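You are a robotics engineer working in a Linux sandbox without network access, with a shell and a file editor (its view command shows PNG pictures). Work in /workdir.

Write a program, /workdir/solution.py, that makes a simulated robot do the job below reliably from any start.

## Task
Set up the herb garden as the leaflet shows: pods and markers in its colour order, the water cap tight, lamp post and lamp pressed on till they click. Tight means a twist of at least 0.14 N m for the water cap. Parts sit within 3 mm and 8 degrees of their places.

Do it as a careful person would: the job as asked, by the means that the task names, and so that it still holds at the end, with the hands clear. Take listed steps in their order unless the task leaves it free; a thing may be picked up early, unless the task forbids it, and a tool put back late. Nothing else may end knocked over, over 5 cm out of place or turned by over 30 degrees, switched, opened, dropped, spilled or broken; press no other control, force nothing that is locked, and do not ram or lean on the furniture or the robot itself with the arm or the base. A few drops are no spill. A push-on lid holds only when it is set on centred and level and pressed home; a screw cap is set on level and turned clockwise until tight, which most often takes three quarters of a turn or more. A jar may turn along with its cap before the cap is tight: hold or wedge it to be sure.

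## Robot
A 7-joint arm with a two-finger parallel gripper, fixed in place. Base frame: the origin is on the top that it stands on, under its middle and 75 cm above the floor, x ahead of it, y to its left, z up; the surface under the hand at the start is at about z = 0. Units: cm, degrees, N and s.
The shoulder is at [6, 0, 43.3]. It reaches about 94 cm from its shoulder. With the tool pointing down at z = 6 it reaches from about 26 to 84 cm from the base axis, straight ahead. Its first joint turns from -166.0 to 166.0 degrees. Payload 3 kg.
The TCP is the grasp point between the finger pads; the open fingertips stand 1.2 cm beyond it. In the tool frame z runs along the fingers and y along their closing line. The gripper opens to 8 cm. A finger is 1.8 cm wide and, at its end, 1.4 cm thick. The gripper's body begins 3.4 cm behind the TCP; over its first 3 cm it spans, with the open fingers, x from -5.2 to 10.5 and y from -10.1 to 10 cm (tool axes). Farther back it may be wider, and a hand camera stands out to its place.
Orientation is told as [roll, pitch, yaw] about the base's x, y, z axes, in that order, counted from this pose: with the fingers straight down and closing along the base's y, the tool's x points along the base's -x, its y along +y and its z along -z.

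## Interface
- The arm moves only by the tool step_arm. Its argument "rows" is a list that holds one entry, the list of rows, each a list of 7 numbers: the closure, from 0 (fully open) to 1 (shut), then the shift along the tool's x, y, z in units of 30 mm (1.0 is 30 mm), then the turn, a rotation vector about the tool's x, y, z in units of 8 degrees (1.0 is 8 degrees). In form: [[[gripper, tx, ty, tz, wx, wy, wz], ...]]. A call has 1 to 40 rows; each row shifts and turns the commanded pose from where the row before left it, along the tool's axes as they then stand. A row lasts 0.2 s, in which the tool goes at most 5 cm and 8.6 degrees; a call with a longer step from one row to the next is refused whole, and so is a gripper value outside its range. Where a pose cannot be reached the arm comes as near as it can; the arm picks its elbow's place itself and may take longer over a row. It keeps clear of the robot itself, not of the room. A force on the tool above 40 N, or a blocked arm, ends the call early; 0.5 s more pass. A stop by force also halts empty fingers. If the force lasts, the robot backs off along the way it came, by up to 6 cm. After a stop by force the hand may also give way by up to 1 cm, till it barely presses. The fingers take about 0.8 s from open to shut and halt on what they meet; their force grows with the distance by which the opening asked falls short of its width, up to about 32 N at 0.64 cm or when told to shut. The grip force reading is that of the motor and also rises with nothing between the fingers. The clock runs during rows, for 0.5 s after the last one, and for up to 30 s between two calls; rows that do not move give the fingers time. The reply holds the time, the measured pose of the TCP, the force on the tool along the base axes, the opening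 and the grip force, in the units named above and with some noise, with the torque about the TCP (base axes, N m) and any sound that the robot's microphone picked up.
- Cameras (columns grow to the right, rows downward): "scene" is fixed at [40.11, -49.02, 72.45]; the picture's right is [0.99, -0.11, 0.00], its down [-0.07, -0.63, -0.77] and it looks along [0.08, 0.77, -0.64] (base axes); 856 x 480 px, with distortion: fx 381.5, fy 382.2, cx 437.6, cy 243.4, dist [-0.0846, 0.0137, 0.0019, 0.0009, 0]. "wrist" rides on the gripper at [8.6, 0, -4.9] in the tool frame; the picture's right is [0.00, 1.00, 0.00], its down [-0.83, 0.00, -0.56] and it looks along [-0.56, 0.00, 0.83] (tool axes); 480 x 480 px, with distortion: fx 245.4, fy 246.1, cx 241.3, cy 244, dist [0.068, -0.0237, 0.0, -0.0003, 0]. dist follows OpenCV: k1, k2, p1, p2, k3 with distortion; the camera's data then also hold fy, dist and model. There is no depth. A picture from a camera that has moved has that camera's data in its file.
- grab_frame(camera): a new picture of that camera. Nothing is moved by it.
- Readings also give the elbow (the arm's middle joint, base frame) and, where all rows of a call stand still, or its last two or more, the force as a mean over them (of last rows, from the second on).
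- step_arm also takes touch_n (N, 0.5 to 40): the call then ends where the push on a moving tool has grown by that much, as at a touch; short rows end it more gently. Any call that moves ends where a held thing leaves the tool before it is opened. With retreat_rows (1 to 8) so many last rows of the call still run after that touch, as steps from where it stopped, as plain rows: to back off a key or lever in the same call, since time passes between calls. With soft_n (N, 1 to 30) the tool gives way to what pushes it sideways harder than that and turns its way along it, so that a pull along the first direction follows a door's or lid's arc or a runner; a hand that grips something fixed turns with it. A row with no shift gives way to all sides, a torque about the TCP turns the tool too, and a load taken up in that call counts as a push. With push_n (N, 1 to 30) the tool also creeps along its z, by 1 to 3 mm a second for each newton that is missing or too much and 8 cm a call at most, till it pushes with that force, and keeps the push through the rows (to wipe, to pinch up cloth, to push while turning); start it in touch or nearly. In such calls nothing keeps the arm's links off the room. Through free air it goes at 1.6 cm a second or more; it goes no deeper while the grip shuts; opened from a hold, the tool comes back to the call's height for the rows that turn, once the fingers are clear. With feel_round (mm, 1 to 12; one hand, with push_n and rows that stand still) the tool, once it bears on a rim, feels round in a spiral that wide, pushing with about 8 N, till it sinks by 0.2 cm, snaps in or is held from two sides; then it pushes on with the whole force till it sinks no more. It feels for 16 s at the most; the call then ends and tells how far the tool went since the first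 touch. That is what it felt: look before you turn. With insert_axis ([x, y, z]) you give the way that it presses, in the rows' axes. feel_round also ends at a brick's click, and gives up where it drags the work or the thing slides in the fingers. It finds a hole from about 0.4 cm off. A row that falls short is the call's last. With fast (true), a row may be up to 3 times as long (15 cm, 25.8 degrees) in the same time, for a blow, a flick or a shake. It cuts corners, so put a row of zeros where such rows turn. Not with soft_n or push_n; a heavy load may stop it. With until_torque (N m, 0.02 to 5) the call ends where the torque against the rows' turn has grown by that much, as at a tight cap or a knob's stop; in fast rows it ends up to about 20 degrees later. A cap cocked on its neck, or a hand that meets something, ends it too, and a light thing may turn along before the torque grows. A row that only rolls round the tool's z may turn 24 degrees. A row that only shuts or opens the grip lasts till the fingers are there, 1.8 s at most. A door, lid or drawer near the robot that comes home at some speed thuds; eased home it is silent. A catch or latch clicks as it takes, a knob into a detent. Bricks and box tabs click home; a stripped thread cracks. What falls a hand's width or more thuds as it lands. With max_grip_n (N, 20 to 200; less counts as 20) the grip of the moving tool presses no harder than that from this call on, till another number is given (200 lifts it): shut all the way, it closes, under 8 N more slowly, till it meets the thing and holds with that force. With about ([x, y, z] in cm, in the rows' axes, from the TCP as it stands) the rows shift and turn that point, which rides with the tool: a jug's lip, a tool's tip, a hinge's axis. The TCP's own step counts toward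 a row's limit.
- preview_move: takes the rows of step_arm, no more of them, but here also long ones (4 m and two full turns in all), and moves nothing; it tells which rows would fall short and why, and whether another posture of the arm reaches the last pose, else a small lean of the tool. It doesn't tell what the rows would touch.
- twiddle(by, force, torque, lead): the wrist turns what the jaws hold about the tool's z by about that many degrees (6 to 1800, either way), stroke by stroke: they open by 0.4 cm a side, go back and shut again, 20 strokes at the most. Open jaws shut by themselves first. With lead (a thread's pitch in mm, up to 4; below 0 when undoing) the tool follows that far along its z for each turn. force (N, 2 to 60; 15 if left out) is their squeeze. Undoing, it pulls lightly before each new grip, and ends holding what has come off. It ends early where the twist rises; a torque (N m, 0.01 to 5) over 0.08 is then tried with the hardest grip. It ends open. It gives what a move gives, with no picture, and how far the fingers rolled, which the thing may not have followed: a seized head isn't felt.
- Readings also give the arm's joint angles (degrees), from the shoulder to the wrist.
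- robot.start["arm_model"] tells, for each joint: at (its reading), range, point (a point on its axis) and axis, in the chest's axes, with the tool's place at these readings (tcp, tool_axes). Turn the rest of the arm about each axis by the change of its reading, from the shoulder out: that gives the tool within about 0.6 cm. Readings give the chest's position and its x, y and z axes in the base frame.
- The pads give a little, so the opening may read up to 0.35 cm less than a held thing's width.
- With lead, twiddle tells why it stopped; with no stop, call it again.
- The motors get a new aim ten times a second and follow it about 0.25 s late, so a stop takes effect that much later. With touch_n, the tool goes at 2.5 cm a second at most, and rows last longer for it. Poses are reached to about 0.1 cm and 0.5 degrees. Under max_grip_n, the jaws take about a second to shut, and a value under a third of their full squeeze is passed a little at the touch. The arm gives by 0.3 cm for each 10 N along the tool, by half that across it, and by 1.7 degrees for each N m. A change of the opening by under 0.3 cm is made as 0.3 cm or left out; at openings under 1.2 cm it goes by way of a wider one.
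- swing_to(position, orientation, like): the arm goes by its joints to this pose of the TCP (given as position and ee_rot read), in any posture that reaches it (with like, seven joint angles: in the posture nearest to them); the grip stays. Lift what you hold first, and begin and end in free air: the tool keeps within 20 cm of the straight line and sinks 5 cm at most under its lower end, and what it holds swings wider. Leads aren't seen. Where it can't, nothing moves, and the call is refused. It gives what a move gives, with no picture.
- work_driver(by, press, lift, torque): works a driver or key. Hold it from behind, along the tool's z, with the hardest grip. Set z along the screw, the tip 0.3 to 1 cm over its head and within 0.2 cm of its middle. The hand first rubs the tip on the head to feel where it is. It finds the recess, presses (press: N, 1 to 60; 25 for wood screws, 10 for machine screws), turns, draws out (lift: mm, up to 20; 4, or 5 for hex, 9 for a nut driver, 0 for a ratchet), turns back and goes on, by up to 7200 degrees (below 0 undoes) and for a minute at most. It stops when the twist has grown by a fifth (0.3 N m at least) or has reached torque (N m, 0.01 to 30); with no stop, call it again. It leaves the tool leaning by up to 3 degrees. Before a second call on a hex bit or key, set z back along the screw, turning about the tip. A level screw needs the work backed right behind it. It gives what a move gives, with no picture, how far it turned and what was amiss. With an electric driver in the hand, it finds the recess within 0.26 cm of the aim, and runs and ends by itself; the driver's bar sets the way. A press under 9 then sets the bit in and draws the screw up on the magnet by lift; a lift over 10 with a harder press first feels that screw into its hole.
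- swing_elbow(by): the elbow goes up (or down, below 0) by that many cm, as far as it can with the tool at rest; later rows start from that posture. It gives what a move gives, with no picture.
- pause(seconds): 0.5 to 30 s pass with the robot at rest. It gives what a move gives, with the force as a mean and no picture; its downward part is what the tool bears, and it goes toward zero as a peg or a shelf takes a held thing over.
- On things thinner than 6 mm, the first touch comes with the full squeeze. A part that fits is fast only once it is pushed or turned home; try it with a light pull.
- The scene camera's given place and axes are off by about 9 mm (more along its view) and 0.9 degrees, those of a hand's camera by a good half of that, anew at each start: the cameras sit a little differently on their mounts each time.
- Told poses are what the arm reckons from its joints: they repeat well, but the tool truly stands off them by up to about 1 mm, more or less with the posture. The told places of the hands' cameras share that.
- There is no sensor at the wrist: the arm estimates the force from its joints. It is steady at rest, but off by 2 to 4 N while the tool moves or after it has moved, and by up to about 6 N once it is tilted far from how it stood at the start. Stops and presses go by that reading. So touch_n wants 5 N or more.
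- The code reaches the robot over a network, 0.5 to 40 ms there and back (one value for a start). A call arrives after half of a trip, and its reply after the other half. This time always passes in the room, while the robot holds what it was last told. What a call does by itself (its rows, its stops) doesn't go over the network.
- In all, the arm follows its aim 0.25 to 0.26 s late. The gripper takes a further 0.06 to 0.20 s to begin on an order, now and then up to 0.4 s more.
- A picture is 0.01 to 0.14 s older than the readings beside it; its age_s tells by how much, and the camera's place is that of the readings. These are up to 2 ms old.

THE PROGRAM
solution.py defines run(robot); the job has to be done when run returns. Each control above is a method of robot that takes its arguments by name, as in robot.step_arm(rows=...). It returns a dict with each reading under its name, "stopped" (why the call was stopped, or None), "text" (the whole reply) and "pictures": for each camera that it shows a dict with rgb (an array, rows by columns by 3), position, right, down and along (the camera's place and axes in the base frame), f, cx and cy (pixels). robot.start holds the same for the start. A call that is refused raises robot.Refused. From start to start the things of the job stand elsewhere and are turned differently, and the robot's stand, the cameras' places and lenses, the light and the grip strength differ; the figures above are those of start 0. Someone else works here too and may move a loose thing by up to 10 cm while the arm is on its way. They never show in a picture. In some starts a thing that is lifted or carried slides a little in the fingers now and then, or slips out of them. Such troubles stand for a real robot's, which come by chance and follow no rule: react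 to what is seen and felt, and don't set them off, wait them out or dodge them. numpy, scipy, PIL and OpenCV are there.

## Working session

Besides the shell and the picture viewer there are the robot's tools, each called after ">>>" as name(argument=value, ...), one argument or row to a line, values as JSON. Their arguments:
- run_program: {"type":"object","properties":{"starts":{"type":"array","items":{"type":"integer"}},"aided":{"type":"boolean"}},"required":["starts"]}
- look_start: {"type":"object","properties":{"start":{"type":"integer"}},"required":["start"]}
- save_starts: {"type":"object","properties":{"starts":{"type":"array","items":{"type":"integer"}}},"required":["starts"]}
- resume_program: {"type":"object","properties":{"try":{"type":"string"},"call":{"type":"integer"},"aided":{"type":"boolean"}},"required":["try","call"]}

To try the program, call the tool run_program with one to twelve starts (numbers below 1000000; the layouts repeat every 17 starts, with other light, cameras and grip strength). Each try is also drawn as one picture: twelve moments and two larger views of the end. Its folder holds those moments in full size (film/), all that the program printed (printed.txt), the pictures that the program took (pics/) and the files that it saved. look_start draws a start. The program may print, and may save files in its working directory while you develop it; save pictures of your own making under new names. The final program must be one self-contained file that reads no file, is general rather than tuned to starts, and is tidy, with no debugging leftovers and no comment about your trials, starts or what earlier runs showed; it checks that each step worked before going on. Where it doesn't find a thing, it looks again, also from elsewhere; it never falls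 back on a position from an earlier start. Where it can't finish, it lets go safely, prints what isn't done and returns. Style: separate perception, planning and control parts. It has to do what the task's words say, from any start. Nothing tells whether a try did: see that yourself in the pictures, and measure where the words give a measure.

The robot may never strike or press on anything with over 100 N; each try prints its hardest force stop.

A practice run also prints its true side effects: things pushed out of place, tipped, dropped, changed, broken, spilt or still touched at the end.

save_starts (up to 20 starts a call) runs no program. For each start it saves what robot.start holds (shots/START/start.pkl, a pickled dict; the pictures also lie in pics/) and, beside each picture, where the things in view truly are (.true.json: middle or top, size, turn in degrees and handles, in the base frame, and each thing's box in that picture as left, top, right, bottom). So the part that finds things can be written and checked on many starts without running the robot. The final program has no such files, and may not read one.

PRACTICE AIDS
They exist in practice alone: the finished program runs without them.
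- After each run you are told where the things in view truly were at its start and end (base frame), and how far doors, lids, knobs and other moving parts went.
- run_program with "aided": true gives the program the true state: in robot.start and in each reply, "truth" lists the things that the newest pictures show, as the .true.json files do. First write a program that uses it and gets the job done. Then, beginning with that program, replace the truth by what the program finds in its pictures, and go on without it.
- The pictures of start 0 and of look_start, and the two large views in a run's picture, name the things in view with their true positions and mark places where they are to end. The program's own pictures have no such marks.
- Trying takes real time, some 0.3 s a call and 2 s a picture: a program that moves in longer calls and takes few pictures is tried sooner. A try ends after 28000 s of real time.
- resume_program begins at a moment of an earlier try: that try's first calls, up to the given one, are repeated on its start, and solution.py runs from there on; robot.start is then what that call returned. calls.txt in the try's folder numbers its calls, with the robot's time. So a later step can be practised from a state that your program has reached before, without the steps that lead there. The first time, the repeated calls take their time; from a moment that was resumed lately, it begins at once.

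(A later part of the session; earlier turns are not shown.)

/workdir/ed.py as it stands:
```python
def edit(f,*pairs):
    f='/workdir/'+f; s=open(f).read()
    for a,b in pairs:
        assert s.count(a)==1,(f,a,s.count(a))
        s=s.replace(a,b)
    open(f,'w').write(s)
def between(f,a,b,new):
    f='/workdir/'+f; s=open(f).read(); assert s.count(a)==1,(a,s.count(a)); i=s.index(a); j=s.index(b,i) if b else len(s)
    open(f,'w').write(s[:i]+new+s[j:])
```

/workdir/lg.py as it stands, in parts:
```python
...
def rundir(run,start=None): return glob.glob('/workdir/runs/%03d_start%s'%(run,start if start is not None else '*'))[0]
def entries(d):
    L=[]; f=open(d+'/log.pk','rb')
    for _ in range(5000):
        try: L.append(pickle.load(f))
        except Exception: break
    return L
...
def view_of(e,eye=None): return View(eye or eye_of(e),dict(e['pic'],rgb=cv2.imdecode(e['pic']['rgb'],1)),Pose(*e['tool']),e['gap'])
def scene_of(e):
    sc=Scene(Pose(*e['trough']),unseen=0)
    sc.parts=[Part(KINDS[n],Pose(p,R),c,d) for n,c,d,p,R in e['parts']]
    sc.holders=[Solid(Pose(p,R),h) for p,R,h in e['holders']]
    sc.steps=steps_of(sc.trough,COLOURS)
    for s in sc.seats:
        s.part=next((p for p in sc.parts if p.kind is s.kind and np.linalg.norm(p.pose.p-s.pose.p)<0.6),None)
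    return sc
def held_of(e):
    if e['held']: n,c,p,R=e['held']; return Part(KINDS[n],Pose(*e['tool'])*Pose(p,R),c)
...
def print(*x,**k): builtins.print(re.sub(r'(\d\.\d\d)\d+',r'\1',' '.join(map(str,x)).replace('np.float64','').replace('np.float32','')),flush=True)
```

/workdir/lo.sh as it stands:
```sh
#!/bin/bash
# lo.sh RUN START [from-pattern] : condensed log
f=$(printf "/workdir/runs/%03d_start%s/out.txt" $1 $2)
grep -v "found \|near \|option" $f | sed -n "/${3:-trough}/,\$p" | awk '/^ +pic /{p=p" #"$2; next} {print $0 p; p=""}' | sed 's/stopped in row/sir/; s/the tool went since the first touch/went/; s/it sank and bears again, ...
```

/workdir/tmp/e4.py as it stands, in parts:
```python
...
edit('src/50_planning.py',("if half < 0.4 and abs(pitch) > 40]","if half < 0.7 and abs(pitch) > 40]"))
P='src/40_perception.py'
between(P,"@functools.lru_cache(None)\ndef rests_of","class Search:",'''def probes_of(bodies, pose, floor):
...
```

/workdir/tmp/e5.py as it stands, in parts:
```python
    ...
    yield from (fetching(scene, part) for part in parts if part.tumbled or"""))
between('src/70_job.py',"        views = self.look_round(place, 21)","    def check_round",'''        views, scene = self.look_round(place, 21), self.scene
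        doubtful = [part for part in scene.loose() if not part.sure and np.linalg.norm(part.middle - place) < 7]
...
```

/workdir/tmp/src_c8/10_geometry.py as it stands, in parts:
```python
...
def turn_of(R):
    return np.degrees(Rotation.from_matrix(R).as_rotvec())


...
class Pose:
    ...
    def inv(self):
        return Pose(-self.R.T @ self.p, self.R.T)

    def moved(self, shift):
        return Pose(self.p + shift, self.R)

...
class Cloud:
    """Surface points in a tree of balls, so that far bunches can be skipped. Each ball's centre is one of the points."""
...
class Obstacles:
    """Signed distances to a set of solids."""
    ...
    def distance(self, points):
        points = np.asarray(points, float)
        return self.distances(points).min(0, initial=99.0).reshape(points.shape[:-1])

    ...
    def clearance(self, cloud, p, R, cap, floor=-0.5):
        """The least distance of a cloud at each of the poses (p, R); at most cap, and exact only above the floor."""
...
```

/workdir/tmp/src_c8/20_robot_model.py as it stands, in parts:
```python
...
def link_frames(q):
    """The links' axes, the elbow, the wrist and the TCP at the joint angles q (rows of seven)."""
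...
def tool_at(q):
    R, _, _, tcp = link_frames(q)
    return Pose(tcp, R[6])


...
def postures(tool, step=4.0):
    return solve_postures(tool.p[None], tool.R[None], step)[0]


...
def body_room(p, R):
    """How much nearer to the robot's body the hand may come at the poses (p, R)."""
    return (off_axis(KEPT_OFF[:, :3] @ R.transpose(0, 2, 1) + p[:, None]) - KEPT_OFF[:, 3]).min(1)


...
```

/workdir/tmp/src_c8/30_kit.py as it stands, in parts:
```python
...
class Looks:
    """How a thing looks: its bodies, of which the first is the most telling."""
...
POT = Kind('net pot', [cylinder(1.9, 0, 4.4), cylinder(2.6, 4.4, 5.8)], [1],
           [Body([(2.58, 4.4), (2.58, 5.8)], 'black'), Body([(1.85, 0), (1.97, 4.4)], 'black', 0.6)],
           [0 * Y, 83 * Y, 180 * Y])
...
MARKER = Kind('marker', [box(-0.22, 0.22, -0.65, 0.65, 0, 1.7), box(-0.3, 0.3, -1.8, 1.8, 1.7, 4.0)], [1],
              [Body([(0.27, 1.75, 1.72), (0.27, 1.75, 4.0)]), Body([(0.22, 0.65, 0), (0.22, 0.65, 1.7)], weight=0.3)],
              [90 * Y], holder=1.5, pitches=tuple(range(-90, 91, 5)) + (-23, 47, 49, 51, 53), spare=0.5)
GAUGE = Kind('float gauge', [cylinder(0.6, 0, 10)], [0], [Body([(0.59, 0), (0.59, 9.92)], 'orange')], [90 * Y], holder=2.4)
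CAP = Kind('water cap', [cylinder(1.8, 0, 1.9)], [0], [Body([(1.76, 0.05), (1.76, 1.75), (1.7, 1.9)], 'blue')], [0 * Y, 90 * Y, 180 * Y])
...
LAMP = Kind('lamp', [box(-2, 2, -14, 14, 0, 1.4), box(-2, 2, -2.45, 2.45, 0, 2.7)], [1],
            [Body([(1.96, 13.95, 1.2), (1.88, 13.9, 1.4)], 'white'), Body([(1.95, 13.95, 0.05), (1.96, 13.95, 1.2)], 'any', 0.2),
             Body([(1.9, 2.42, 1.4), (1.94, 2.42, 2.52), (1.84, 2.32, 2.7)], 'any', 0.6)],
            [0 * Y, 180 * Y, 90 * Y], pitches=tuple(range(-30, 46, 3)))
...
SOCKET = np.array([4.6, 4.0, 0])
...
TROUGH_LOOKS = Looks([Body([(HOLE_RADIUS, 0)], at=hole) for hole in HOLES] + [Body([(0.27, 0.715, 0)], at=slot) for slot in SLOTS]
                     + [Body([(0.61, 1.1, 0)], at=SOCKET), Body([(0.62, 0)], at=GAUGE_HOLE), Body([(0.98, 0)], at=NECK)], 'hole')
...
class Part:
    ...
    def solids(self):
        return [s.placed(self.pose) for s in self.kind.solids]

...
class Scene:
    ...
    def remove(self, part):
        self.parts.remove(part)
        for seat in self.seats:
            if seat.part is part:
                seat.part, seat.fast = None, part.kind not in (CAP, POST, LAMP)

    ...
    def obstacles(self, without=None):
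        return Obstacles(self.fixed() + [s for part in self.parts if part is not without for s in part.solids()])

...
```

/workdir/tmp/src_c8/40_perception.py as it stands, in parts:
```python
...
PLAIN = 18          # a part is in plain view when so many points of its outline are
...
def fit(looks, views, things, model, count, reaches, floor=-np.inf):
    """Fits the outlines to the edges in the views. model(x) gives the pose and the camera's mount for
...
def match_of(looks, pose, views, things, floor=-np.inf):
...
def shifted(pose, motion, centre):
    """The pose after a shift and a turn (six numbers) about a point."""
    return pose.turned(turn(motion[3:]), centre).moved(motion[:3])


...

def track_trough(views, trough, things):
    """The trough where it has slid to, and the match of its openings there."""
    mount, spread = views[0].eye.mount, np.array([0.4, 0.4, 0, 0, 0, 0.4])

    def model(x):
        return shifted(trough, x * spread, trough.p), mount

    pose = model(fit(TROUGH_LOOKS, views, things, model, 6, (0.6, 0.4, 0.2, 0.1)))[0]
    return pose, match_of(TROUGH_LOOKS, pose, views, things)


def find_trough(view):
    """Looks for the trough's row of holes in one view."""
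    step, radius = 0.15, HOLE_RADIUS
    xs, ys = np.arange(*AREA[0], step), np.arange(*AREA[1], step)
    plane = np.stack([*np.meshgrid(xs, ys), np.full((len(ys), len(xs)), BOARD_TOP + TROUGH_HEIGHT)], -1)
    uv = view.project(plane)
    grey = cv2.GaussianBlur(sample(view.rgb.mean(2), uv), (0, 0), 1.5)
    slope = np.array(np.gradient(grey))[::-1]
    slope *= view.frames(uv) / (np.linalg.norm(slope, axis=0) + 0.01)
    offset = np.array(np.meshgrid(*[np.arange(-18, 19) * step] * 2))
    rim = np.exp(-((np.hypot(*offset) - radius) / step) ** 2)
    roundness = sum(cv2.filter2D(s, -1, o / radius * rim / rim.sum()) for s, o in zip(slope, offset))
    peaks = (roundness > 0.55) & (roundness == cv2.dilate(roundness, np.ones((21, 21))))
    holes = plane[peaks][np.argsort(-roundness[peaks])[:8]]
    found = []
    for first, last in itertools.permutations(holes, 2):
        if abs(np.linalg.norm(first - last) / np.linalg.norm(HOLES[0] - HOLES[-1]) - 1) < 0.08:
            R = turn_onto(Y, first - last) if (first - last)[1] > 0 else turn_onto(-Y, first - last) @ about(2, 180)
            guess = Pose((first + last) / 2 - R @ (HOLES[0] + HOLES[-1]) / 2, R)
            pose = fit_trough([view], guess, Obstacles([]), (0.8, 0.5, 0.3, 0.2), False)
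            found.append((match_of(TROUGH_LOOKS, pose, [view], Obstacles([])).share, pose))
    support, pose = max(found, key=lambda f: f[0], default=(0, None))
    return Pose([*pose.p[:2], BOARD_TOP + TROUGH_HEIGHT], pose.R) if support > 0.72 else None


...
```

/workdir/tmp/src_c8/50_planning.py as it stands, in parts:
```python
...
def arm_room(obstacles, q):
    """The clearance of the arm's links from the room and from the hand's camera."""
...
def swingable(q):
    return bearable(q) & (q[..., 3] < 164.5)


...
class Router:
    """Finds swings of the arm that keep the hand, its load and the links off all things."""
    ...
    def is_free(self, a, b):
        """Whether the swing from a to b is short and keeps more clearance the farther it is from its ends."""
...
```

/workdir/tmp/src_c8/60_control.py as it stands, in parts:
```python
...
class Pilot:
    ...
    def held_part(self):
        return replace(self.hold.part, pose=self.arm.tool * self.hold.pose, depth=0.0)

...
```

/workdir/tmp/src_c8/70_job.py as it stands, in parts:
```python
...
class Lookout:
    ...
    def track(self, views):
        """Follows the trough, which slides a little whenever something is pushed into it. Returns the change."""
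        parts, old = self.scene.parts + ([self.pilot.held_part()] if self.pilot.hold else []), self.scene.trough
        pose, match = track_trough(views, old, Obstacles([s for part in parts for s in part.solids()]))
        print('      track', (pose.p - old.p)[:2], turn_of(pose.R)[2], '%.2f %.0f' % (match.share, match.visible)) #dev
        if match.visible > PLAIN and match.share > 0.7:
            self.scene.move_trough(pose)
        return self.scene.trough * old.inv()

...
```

View /workdir/tmp/m.png

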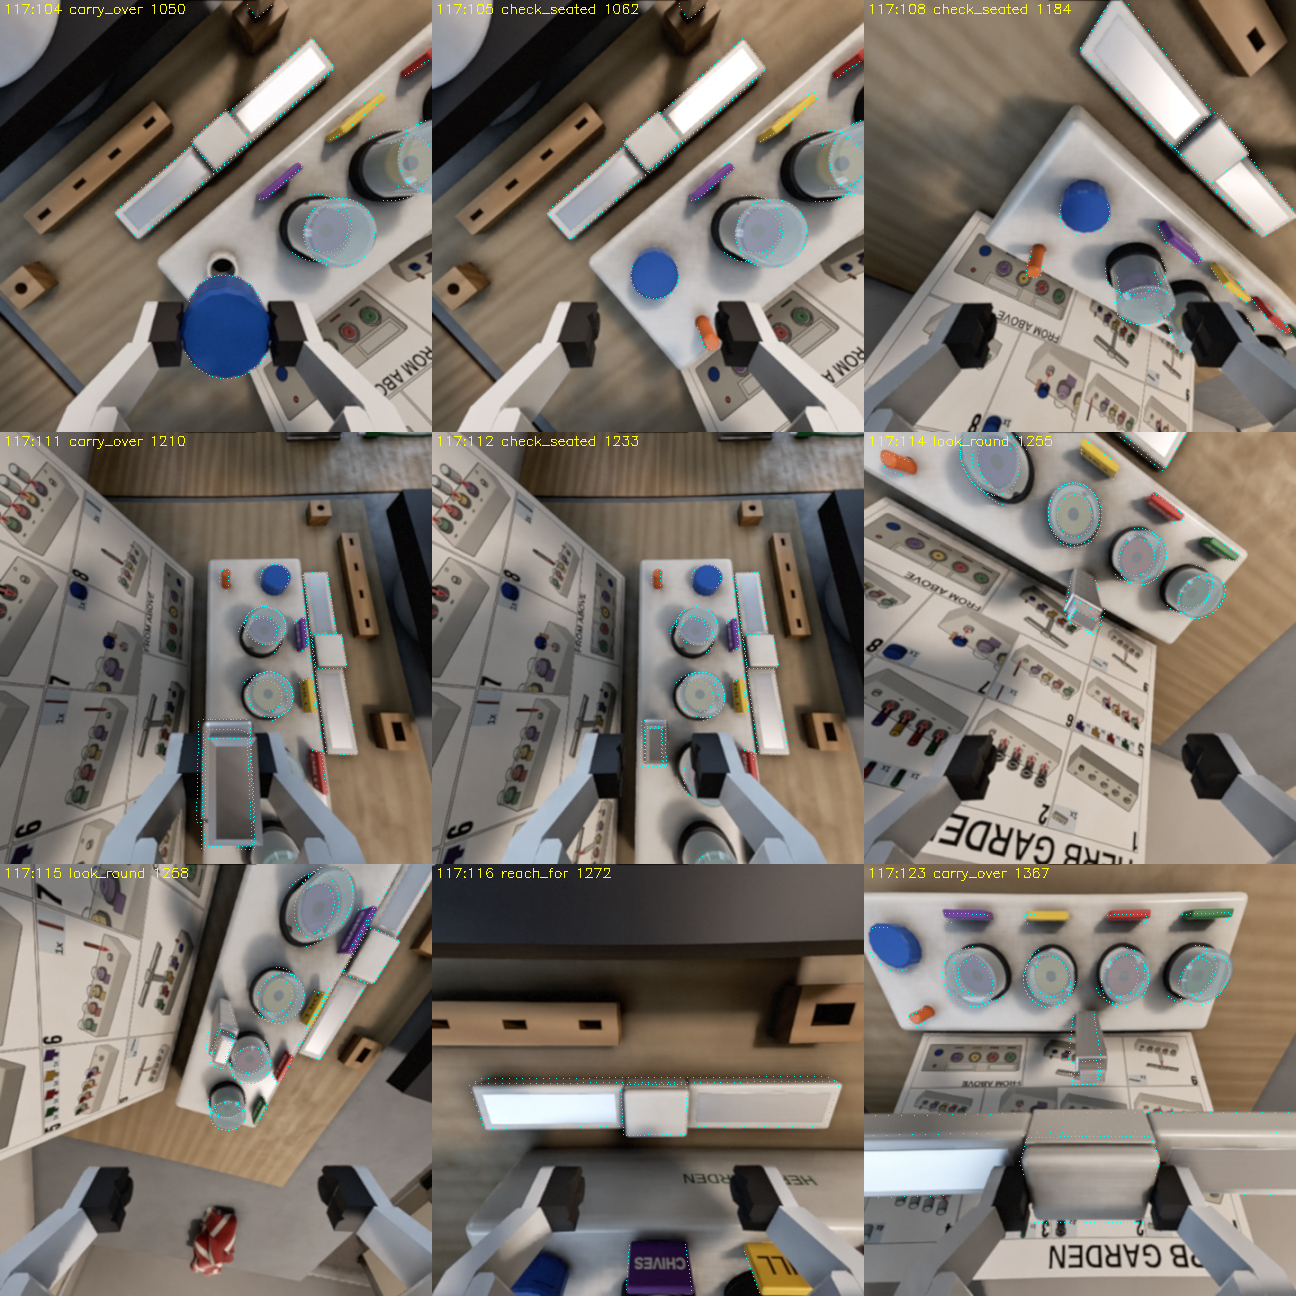

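```bash
cd /workdir && cat ed.py && cat > tmp/e1.py <<'E'
exec(open('ed.py').read())
between('src/40_perception.py','def track_trough','def find_trough','''def track_trough(views, scene, held):
    """The trough where it has slid to, and the match there of its openings and of the parts that sit snugly in it."""
    trough, snug = scene.trough, [seat.part for seat in scene.seats if seat.part and seat.kind in (POT, MARKER, GAUGE, CAP)]
    filled = Obstacles([s for part in snug for s in part.solids()])
    looks = Looks([body for body in TROUGH_LOOKS.bodies if filled.distance(trough(body.at)) > 0]
                  + [replace(part.looks.bodies[0], at=trough.inv()(part.pose.p)) for part in snug])
    things = Obstacles([s for part in scene.parts + held if part not in snug for s in part.solids()])
    mount, spread, floor = views[0].eye.mount, np.array([0.4, 0.4, 0, 0, 0, 0.4]), trough.p[2] - 0.05

    def model(x):
        return shifted(trough, x * spread, trough.p), mount

    pose = model(fit(looks, views, things, model, 6, (0.9, 0.6, 0.4, 0.2, 0.1), floor))[0]
    return pose, match_of(looks, pose, views, things, floor)


''')
edit('src/70_job.py',('''        parts, old = self.scene.parts + ([self.pilot.held_part()] if self.pilot.hold else []), self.scene.trough
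        pose, match = track_trough(views, old, Obstacles([s for part in parts for s in part.solids()]))
''','''        old = self.scene.trough
        pose, match = track_trough(views, self.scene, [self.pilot.held_part()] if self.pilot.hold else [])
'''))
E
python3 tmp/e1.py; cat > tmp/tr.py <<'E'
exec(open('lib.py').read()); exec(open('lg.py').read())
def scene2(e):
    sc=scene_of(e)
    for s in sc.seats:
        s.part=next((p for p in sc.parts if p.kind is s.kind and np.linalg.norm(p.pose.p-s.pose.p)<0.9),None)
    return sc
for s in sys.argv[2:]:
    L=entries(rundir(26,s)); print('==',s)
    for k,e in enumerate(L):
        if e['tag'] in('carry_over','check_seated','look_round') and e['trough'] and k>=int(sys.argv[1]):
            sc=scene2(e); v=view_of(e); h=held_of(e); t=time.time()
            pose,m=track_trough([v],sc,[h] if h else [])
            print(k,e['tag'][:5],(e['held'] or [''])[0][:6].ljust(6),'old',sc.trough.p[:2],'%.2f'%turn_of(sc.trough.R)[2],'new',pose.p[:2],'%.2f'%turn_of(pose.R)[2],'socket',pose(SOCKET)[:2],'%.2f %.0f'%(m.share,m.visible))
E
timeout 500 python3 tmp/tr.py 20 117; W=150 N=100 ./lo.sh 26 117 "== .*lamp post" | grep "felt\|went\|post top"
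```

```text
def edit(f,*pairs):
    f='/workdir/'+f; s=open(f).read()
    for a,b in pairs:
        assert s.count(a)==1,(f,a,s.count(a))
        s=s.replace(a,b)
    open(f,'w').write(s)
def between(f,a,b,new):
    f='/workdir/'+f; s=open(f).read(); assert s.count(a)==1,(a,s.count(a)); i=s.index(a); j=s.index(b,i) if b else len(s)
    open(f,'w').write(s[:i]+new+s[j:])
== 117
22 carry net po old [36.1  15.69] 0.02 new [36.05 15.67] -0.03 socket [40.66 19.67] 0.96 229
23 check        old [36.06 15.67] -0.05 new [36.06 15.66] 0.05 socket [40.66 19.66] 0.94 284
26 carry net po old [36.06 15.65] -0.05 new [36.26 15.74] 0.06 socket [40.85 19.74] 0.87 243
27 check        old [36.26 15.68] 0.00 new [36.16 15.52] 0.13 socket [40.75 19.53] 0.83 299
28 look_        old [36.17 15.5 ] 0.07 new [36.17 15.5 ] 0.07 socket [40.76 19.51] 0.00 0
29 look_        old [36.17 15.5 ] 0.07 new [36.17 15.5 ] 0.07 socket [40.76 19.51] 0.00 0
30 look_        old [36.17 15.5 ] 0.07 new [36.19 15.42] 0.07 socket [40.79 19.43] 0.76 10
33 carry net po old [36.17 15.5 ] 0.07 new [36.17 15.5 ] 0.07 socket [40.76 19.51] 0.00 0
36 carry net po old [36.17 15.5 ] 0.07 new [36.08 15.48] 0.25 socket [40.66 19.5 ] 0.96 224
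37 check        old [36.1  15.48] 0.15 new [36.1  15.52] 0.27 socket [40.68 19.54] 0.94 269
40 carry pod    old [36.11 15.52] 0.19 new [36.   15.49] -0.01 socket [40.6  19.49] 0.88 221
41 check        old [36.05 15.45] 0.16 new [36.02 15.44] -0.16 socket [40.63 19.43] 0.84 227
44 carry pod    old [36.07 15.45] 0.12 new [36.07 15.45] 0.28 socket [40.66 19.48] 0.92 239
45 check        old [36.1  15.45] 0.16 new [36.1  15.45] 0.27 socket [40.68 19.47] 0.96 244
48 carry pod    old [36.13 15.46] 0.15 new [36.09 15.51] 0.11 socket [40.68 19.52] 0.86 247
49 check        old [36.1  15.52] 0.12 new [36.07 15.5 ] 0.03 socket [40.66 19.5 ] 0.85 263
52 carry pod    old [36.07 15.5 ] 0.14 new [36.14 15.46] 0.07 socket [40.73 19.46] 0.95 239
53 check        old [36.13 15.47] 0.18 new [36.1  15.51] 0.06 socket [40.69 19.52] 0.97 261
56 carry dome   old [36.09 15.51] 0.17 new [36.04 15.51] 0.06 socket [40.64 19.51] 0.89 215
57 check        old [36.02 15.45] 0.11 new [36.05 15.51] 0.01 socket [40.65 19.51] 0.94 211
60 carry dome   old [36.02 15.45] 0.09 new [36.04 15.47] -0.01 socket [40.64 19.47] 0.98 242
61 check        old [36.02 15.45] 0.11 new [36.05 15.49] 0.09 socket [40.64 19.5 ] 0.98 248
64 carry dome   old [36.04 15.48] 0.13 new [36.08 15.5 ] 0.13 socket [40.68 19.51] 0.97 215
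65 check        old [36.08 15.5 ] 0.16 new [36.08 15.52] 0.16 socket [40.67 19.53] 0.96 210
68 carry dome   old [36.08 15.53] 0.18 new [36.07 15.5 ] 0.15 socket [40.66 19.51] 0.96 165
69 check        old [36.06 15.5 ] 0.16 new [36.08 15.5 ] 0.16 socket [40.67 19.51] 0.97 157
72 carry marker old [36.07 15.48] 0.18 new [36.18 15.65] -0.06 socket [40.78 19.64] 0.97 113
75 carry marker old [36.16 15.61] 0.01 new [35.95 15.54] 0.22 socket [40.53 19.56] 0.87 201
76 check        old [35.94 15.53] 0.17 new [35.94 15.56] 0.24 socket [40.52 19.57] 0.91 234
79 carry marker old [35.94 15.54] 0.19 new [36.07 15.55] 0.23 socket [40.66 19.57] 0.97 128
82 carry marker old [36.06 15.54] 0.25 new [35.99 15.57] 0.24 socket [40.57 19.59] 0.91 150
83 check        old [35.99 15.55] 0.23 new [36.01 15.55] 0.18 socket [40.59 19.56] 0.91 172
86 carry marker old [35.99 15.55] 0.23 new [36.06 15.47] 0.25 socket [40.64 19.49] 0.97 134
89 carry marker old [36.05 15.45] 0.25 new [35.98 15.58] 0.12 socket [40.57 19.59] 0.94 258
90 check        old [35.96 15.56] 0.10 new [35.82 15.72] 0.19 socket [40.41 19.74] 0.89 288
93 carry marker old [35.78 15.72] 0.22 new [35.89 15.62] 0.37 socket [40.46 19.65] 0.95 143
96 carry marker old [35.87 15.62] 0.37 new [35.89 15.71] 0.31 socket [40.47 19.74] 0.89 197
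97 check        old [35.86 15.73] 0.20 new [35.91 15.7 ] 0.21 socket [40.49 19.71] 0.89 221
100 carry float  old [35.87 15.71] 0.17 new [35.9  15.63] 0.13 socket [40.49 19.64] 0.92 157
101 check        old [35.86 15.62] 0.25 new [35.9  15.63] 0.23 socket [40.48 19.65] 0.92 161
104 carry water  old [35.85 15.62] 0.30 new [35.97 15.59] 0.25 socket [40.56 19.61] 0.90 183
105 check        old [35.85 15.62] 0.30 new [35.93 15.59] 0.10 socket [40.52 19.6 ] 0.87 224
108 check        old [35.85 15.62] 0.30 new [35.8  15.56] -0.12 socket [40.41 19.55] 0.81 210
111 carry lamp p old [35.85 15.62] 0.30 new [35.71 15.5 ] -0.08 socket [40.32 19.49] 0.89 143
112 check        old [35.85 15.62] 0.30 new [35.72 15.52] -0.11 socket [40.33 19.51] 0.87 156
113 check        old [35.85 15.62] 0.30 new [35.81 15.44] -0.12 socket [40.42 19.43] 0.94 161
114 look_        old [35.85 15.62] 0.30 new [35.78 15.47] -0.10 socket [40.39 19.46] 0.87 177
115 look_        old [35.85 15.62] 0.30 new [35.71 15.49] -0.27 socket [40.33 19.46] 0.87 187
120 carry lamp   old [35.85 15.62] 0.30 new [35.85 15.62] 0.30 socket [40.43 19.64] 0.00 0
123 carry lamp   old [35.85 15.62] 0.30 new [35.58 15.88] 0.31 socket [40.15 19.9 ] 0.86 259
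124 check        old [35.85 15.62] 0.30 new [35.6  15.88] 0.35 socket [40.18 19.91] 0.85 257
125 check        old [35.85 15.62] 0.30 new [35.65 15.91] 0.42 socket [40.22 19.94] 0.90 152
126 look_        old [35.85 15.62] 0.30 new [35.82 15.82] 0.26 socket [40.4  19.84] 0.89 187
127 look_        old [35.85 15.62] 0.30 new [35.78 15.85] 0.22 socket [40.37 19.87] 0.88 216
 1227.8 [40.31 20.04 18.12] F [0.7, -1.7, 1.6] gap 1.46 ['went: [-0.15, -0.19, -2.88]', 'sir 3: SANK']
 felt -0.04 off [-0.1 -0.13 -0.04]
 post top [40.3 19.38 22.67] was [40.43 19.64 22.7 ] [ 0.3 0.74 -178.98] Match(share=(0.66), visible=(121.5), views=2) #114 #115
 1383.9 [40.41 19.86 23.8 ] F [1.0, -1.0, 2.0] gap 4.76 ['went: [0.08, 0.51, -1.65]', 'sir 3: SANK']
 felt 0.15 off [0.1 0.46 0.15]
```

```bash
cd /workdir && for s in 102 116 115 111 112 42 106; do timeout 500 python3 tmp/tr.py 105 $s | grep "==\|carry lamp" | cut -c1-16,65-; W=150 N=300 ./lo.sh 26 $s "== .*lamp post" | grep "felt\|post top\|lowered .* of 2.90" | cut -c1-70; done
```

```text
== 102
121 carry lamp p socket [40.71 19.43] 0.95 149
128 carry lamp   socket [41.03 19.61] 0.82 26
131 carry lamp   socket [40.84 19.64] 0.00 0
 lowered 2.96 of 2.90
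 felt 0.07 off [-0.04 -0.19 0.07]
 post top [40.72 19.4 22.66] was [40.84 19.64 22.7 ] [ 0.49 -0.22 0.62
 felt 0.21 off [-0.04 0.09 0.21]
== 116
115 carry lamp psocket [40.9  19.46] 0.84 156
122 carry lamp   socket [40.82 19.47] 0.58 42
125 carry lamp  socket [40.87 19.49] 0.67 100
 lowered 2.73 of 2.90
 felt -0.08 off [ 0.22 0.05 -0.08]
 post top [40.87 19.41 22.64] was [40.8 19.64 22.7 ] [0.55 0.06 0.78] 
 felt 0.23 off [ 0.07 -0.02 0.23]
== 115
110 carry lamp p socket [40.75 24.58] 0.90 153
117 carry lamp   socket [40.72 24.61] 0.88 110
 lowered 2.91 of 2.90
 felt 0.07 off [-0.04 -0.31 0.07]
 post top [40.69 24.49 22.67] was [40.74 24.67 22.7 ] [ 0.33 0.58 -179
 felt 0.13 off [-0.09 -0.03 0.13]
== 111
139 carry lamp psocket [40.33 19.72] 0.85 118
153 carry lamp  ocket [40.75 19.7 ] 0.00 0
156 carry lamp  socket [40.49 19.74] 0.87 262
 lowered 2.93 of 2.90
 felt 0.06 off [-0.25 -0.08 0.06]
 post top [40.48 19.53 22.66] was [40.75 19.7 22.7 ] [ 0.36 -0.52 1.41
 felt 0.17 off [0. 0.05 0.17]
== 112
106 carry lamp p socket [40.88 19.21] 0.90 151
122 carry lamp   socket [40.98 19.56] 0.00 0
130 carry lamp   socket [40.45 18.94] 0.83 259
 lowered 2.91 of 2.90
 felt 0.03 off [-0.16 -0.32 0.03]
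 post top [40.77 19.43 22.69] was [40.98 19.56 22.7 ] [ 0.15 -0.23 -0.
 felt 0.12 off [-0.07 -0.36 0.12]
== 42
118 carry lamp p socket [40.47 24.01] 0.93 166
125 carry lamp   socket [40.46 23.98] 0.89 34
 lowered 0.02 of 2.90
 post top [40.43 23.99 22.65] was [40.41 24.07 22.7 ] [ 0.28 0.08 -0.0
 felt 0.12 off [-0.11 0.04 0.12]
== 106
109 carry lamp p socket [40.57 24.52] 0.94 163
116 carry lamp   socket [40.53 24.58] 0.91 120
117 carry lamp   socket [40.55 24.57] 0.90 174
118 carry lamp   socket [40.54 24.56] 0.91 174
119 carry lamp   socket [40.53 24.57] 0.91 173
120 carry lamp   socket [40.51 24.57] 0.90 173
 lowered 0.04 of 2.90
 post top [40.54 24.45 22.65] was [40.55 24.56 22.7 ] [ 0.08 0.45 -178
 felt 1.37 off [0.35 0.01 1.37]
 felt 1.24 off [0.34 0.11 1.24]
 felt 1.22 off [0.32 0.07 1.22]
 felt 1.20 off [0.32 0.1 1.2 ]
```

```bash
cd /workdir && cat > tmp/e2.py <<'E'
exec(open('ed.py').read())
edit('src/70_job.py',("if match.visible > PLAIN and match.share > 0.7:","if match.visible > 3 * PLAIN and match.share > 0.7:"))
E
python3 tmp/e2.py; cat > tmp/ro.py <<'E'
exec(open('lib.py').read()); exec(open('lg.py').read())
for s,k,z,tp in ((108,135,4.65,(25.5,13.84,4.65)),(35,120,4.35,(22.02,2.01,4.35))):
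    L=entries(rundir(26,s)); e=L[k]; sc=scene_of(L[k+1]); lamp=next(p for p in sc.parts if p.kind is LAMP); sc.parts.remove(lamp)
    tool=Pose(tp,Pose(*L[k+1]['tool']).R); hold=tool.inv()*lamp.pose; q=e['q']; print(s,q,tool_at(q).p,lamp.pose.p)
    O=sc.obstacles(); load=Cloud(hold(LAMP.cloud.points)); r=Router(O,4.7,load)
    def parts(q):
        R,_,_,p=link_frames(q[None]); return 'arm %.1f body %.1f'%(arm_room(O,q[None])[0],body_room(p,R[6])[0]),[round(float(O.clearance(c,p,R[6],3.5)[0]),1) for c in r.clouds]
    print(parts(q))
    t=tool_at(q)
    for d in [(0,0,3),(0,0,6),(0,0,10),(2,0,6),(4,0,10),(0,6,3),(0,6,6),(0,12,6),(0,-6,6),(0,-12,6),(3,8,10)]:
        o=postures(t.moved(d),2.0)
        if not len(o): print(d,'none'); continue
        b=o[np.linalg.norm(o-q,axis=1).argmin()]; print(d,b.round(),parts(b),r.is_free(q,b),swingable(b))
E
timeout 300 python3 tmp/ro.py
```

```text
108 [120.6  45.6 -52.  162.1 110.   36.9 -35.6] [26.81 14.98  8.62] [24.63 13.82  1.15]
('arm 7.6 body 7.4', [1.7, 1.9, 1.7])
(0, 0, 3) [124.  37. -58. 165. 102.  31. -32.] ('arm 7.5 body 7.4', [3.0, 2.7, 1.7]) True False
(0, 0, 6) [139.  40. -73. 169.  94.  38. -24.] ('arm 2.5 body 7.4', [3.5, 3.5, 3.0]) False False
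(0, 0, 10) [155.  49. -89. 173.  85.  49. -16.] ('arm -4.7 body 7.4', [3.5, 3.5, 3.5]) False False
(2, 0, 6) [133.  40. -72. 167.  92.  38. -26.] ('arm 4.9 body 8.7', [3.5, 2.6, 1.0]) False False
(4, 0, 10) [143.  55. -85. 167.  86.  56. -22.] ('arm 0.1 body 10.1', [3.5, 3.5, 2.3]) False False
(0, 6, 3) [135.  46. -62. 161.  98.  40. -18.] ('arm 3.1 body 12.3', [3.0, 2.7, 1.7]) True True
(0, 6, 6) [133.  28. -65. 164.  83.  26. -12.] ('arm 6.6 body 12.3', [3.5, 3.5, 3.0]) True True
(0, 12, 6) [142.  45. -69. 157.  85.  42.  -4.] ('arm 0.5 body 17.0', [3.5, 3.5, 3.0]) False True
(0, -6, 6) [130.  32. -73. 174.  97.  31. -38.] ('arm 6.1 body 3.2', [3.5, 3.5, 3.0]) False False
(0, -12, 6) [ 55.   7. -21. 174.  96.   3. -62.] ('arm 5.9 body 0.6', [3.3, 3.5, 3.0]) True False
(3, 8, 10) [146.  47. -83. 161.  80.  48.  -8.] ('arm -0.7 body 15.6', [3.5, 3.5, 3.2]) False True
35 [ -31.6   25.7   20.1  164.3 -153.8   16.2  -39.8] [24.24  2.31  8.35] [24.03  2.02  1.15]
('arm 3.4 body 2.5', [2.5, 3.5, 1.4])
(0, 0, 3) [ -31.   17.   21.  167. -152.   10.  -40.] ('arm 3.4 body 2.5', [3.5, 3.5, 1.4]) True False
(0, 0, 6) [ -30.    8.   20.  169. -148.    3.  -42.] ('arm 3.4 body 2.5', [3.5, 3.5, 2.7]) False False
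(0, 0, 10) [ -55.   -5.   47.  170. -147.   -8.  -40.] ('arm 3.4 body 2.5', [3.5, 3.5, 3.5]) False False
(2, 0, 6) [ -25.    9.   15.  167. -143.    2.  -48.] ('arm 5.4 body 4.5', [3.5, 3.5, 0.7]) False False
(4, 0, 10) [  45.    4.  -45.  161. -164.  -10.  -16.] ('arm 7.1 body 6.5', [3.5, 3.5, 2.2]) False False
(0, 6, 3) [ -23.   18.   27.  167. -138.   13.  -40.] ('arm 5.3 body 4.7', [2.9, 3.5, 1.4]) False False
(0, 6, 6) [ -18.    8.   23.  170. -132.    5.  -44.] ('arm 5.2 body 4.7', [3.5, 3.5, 2.7]) False False
(0, 12, 6) [ -12.    9.   30.  169. -113.    7.  -50.] ('arm 3.8 body 7.4', [3.5, 3.5, 2.7]) False False
(0, -6, 6) [ -41.    9.   17.  166. -162.    1.  -42.] ('arm 3.7 body 2.9', [3.5, 3.5, 2.7]) False False
(0, -12, 6) [ -57.   12.   17.  162. -163.   -2.  -58.] ('arm 6.0 body 5.5', [3.5, 3.5, 2.9]) False False
(3, 8, 10) [ -80.  -13.   91.  166. -121.  -14.  -46.] ('arm 4.9 body 8.3', [3.5, 3.5, 2.9]) False False
```

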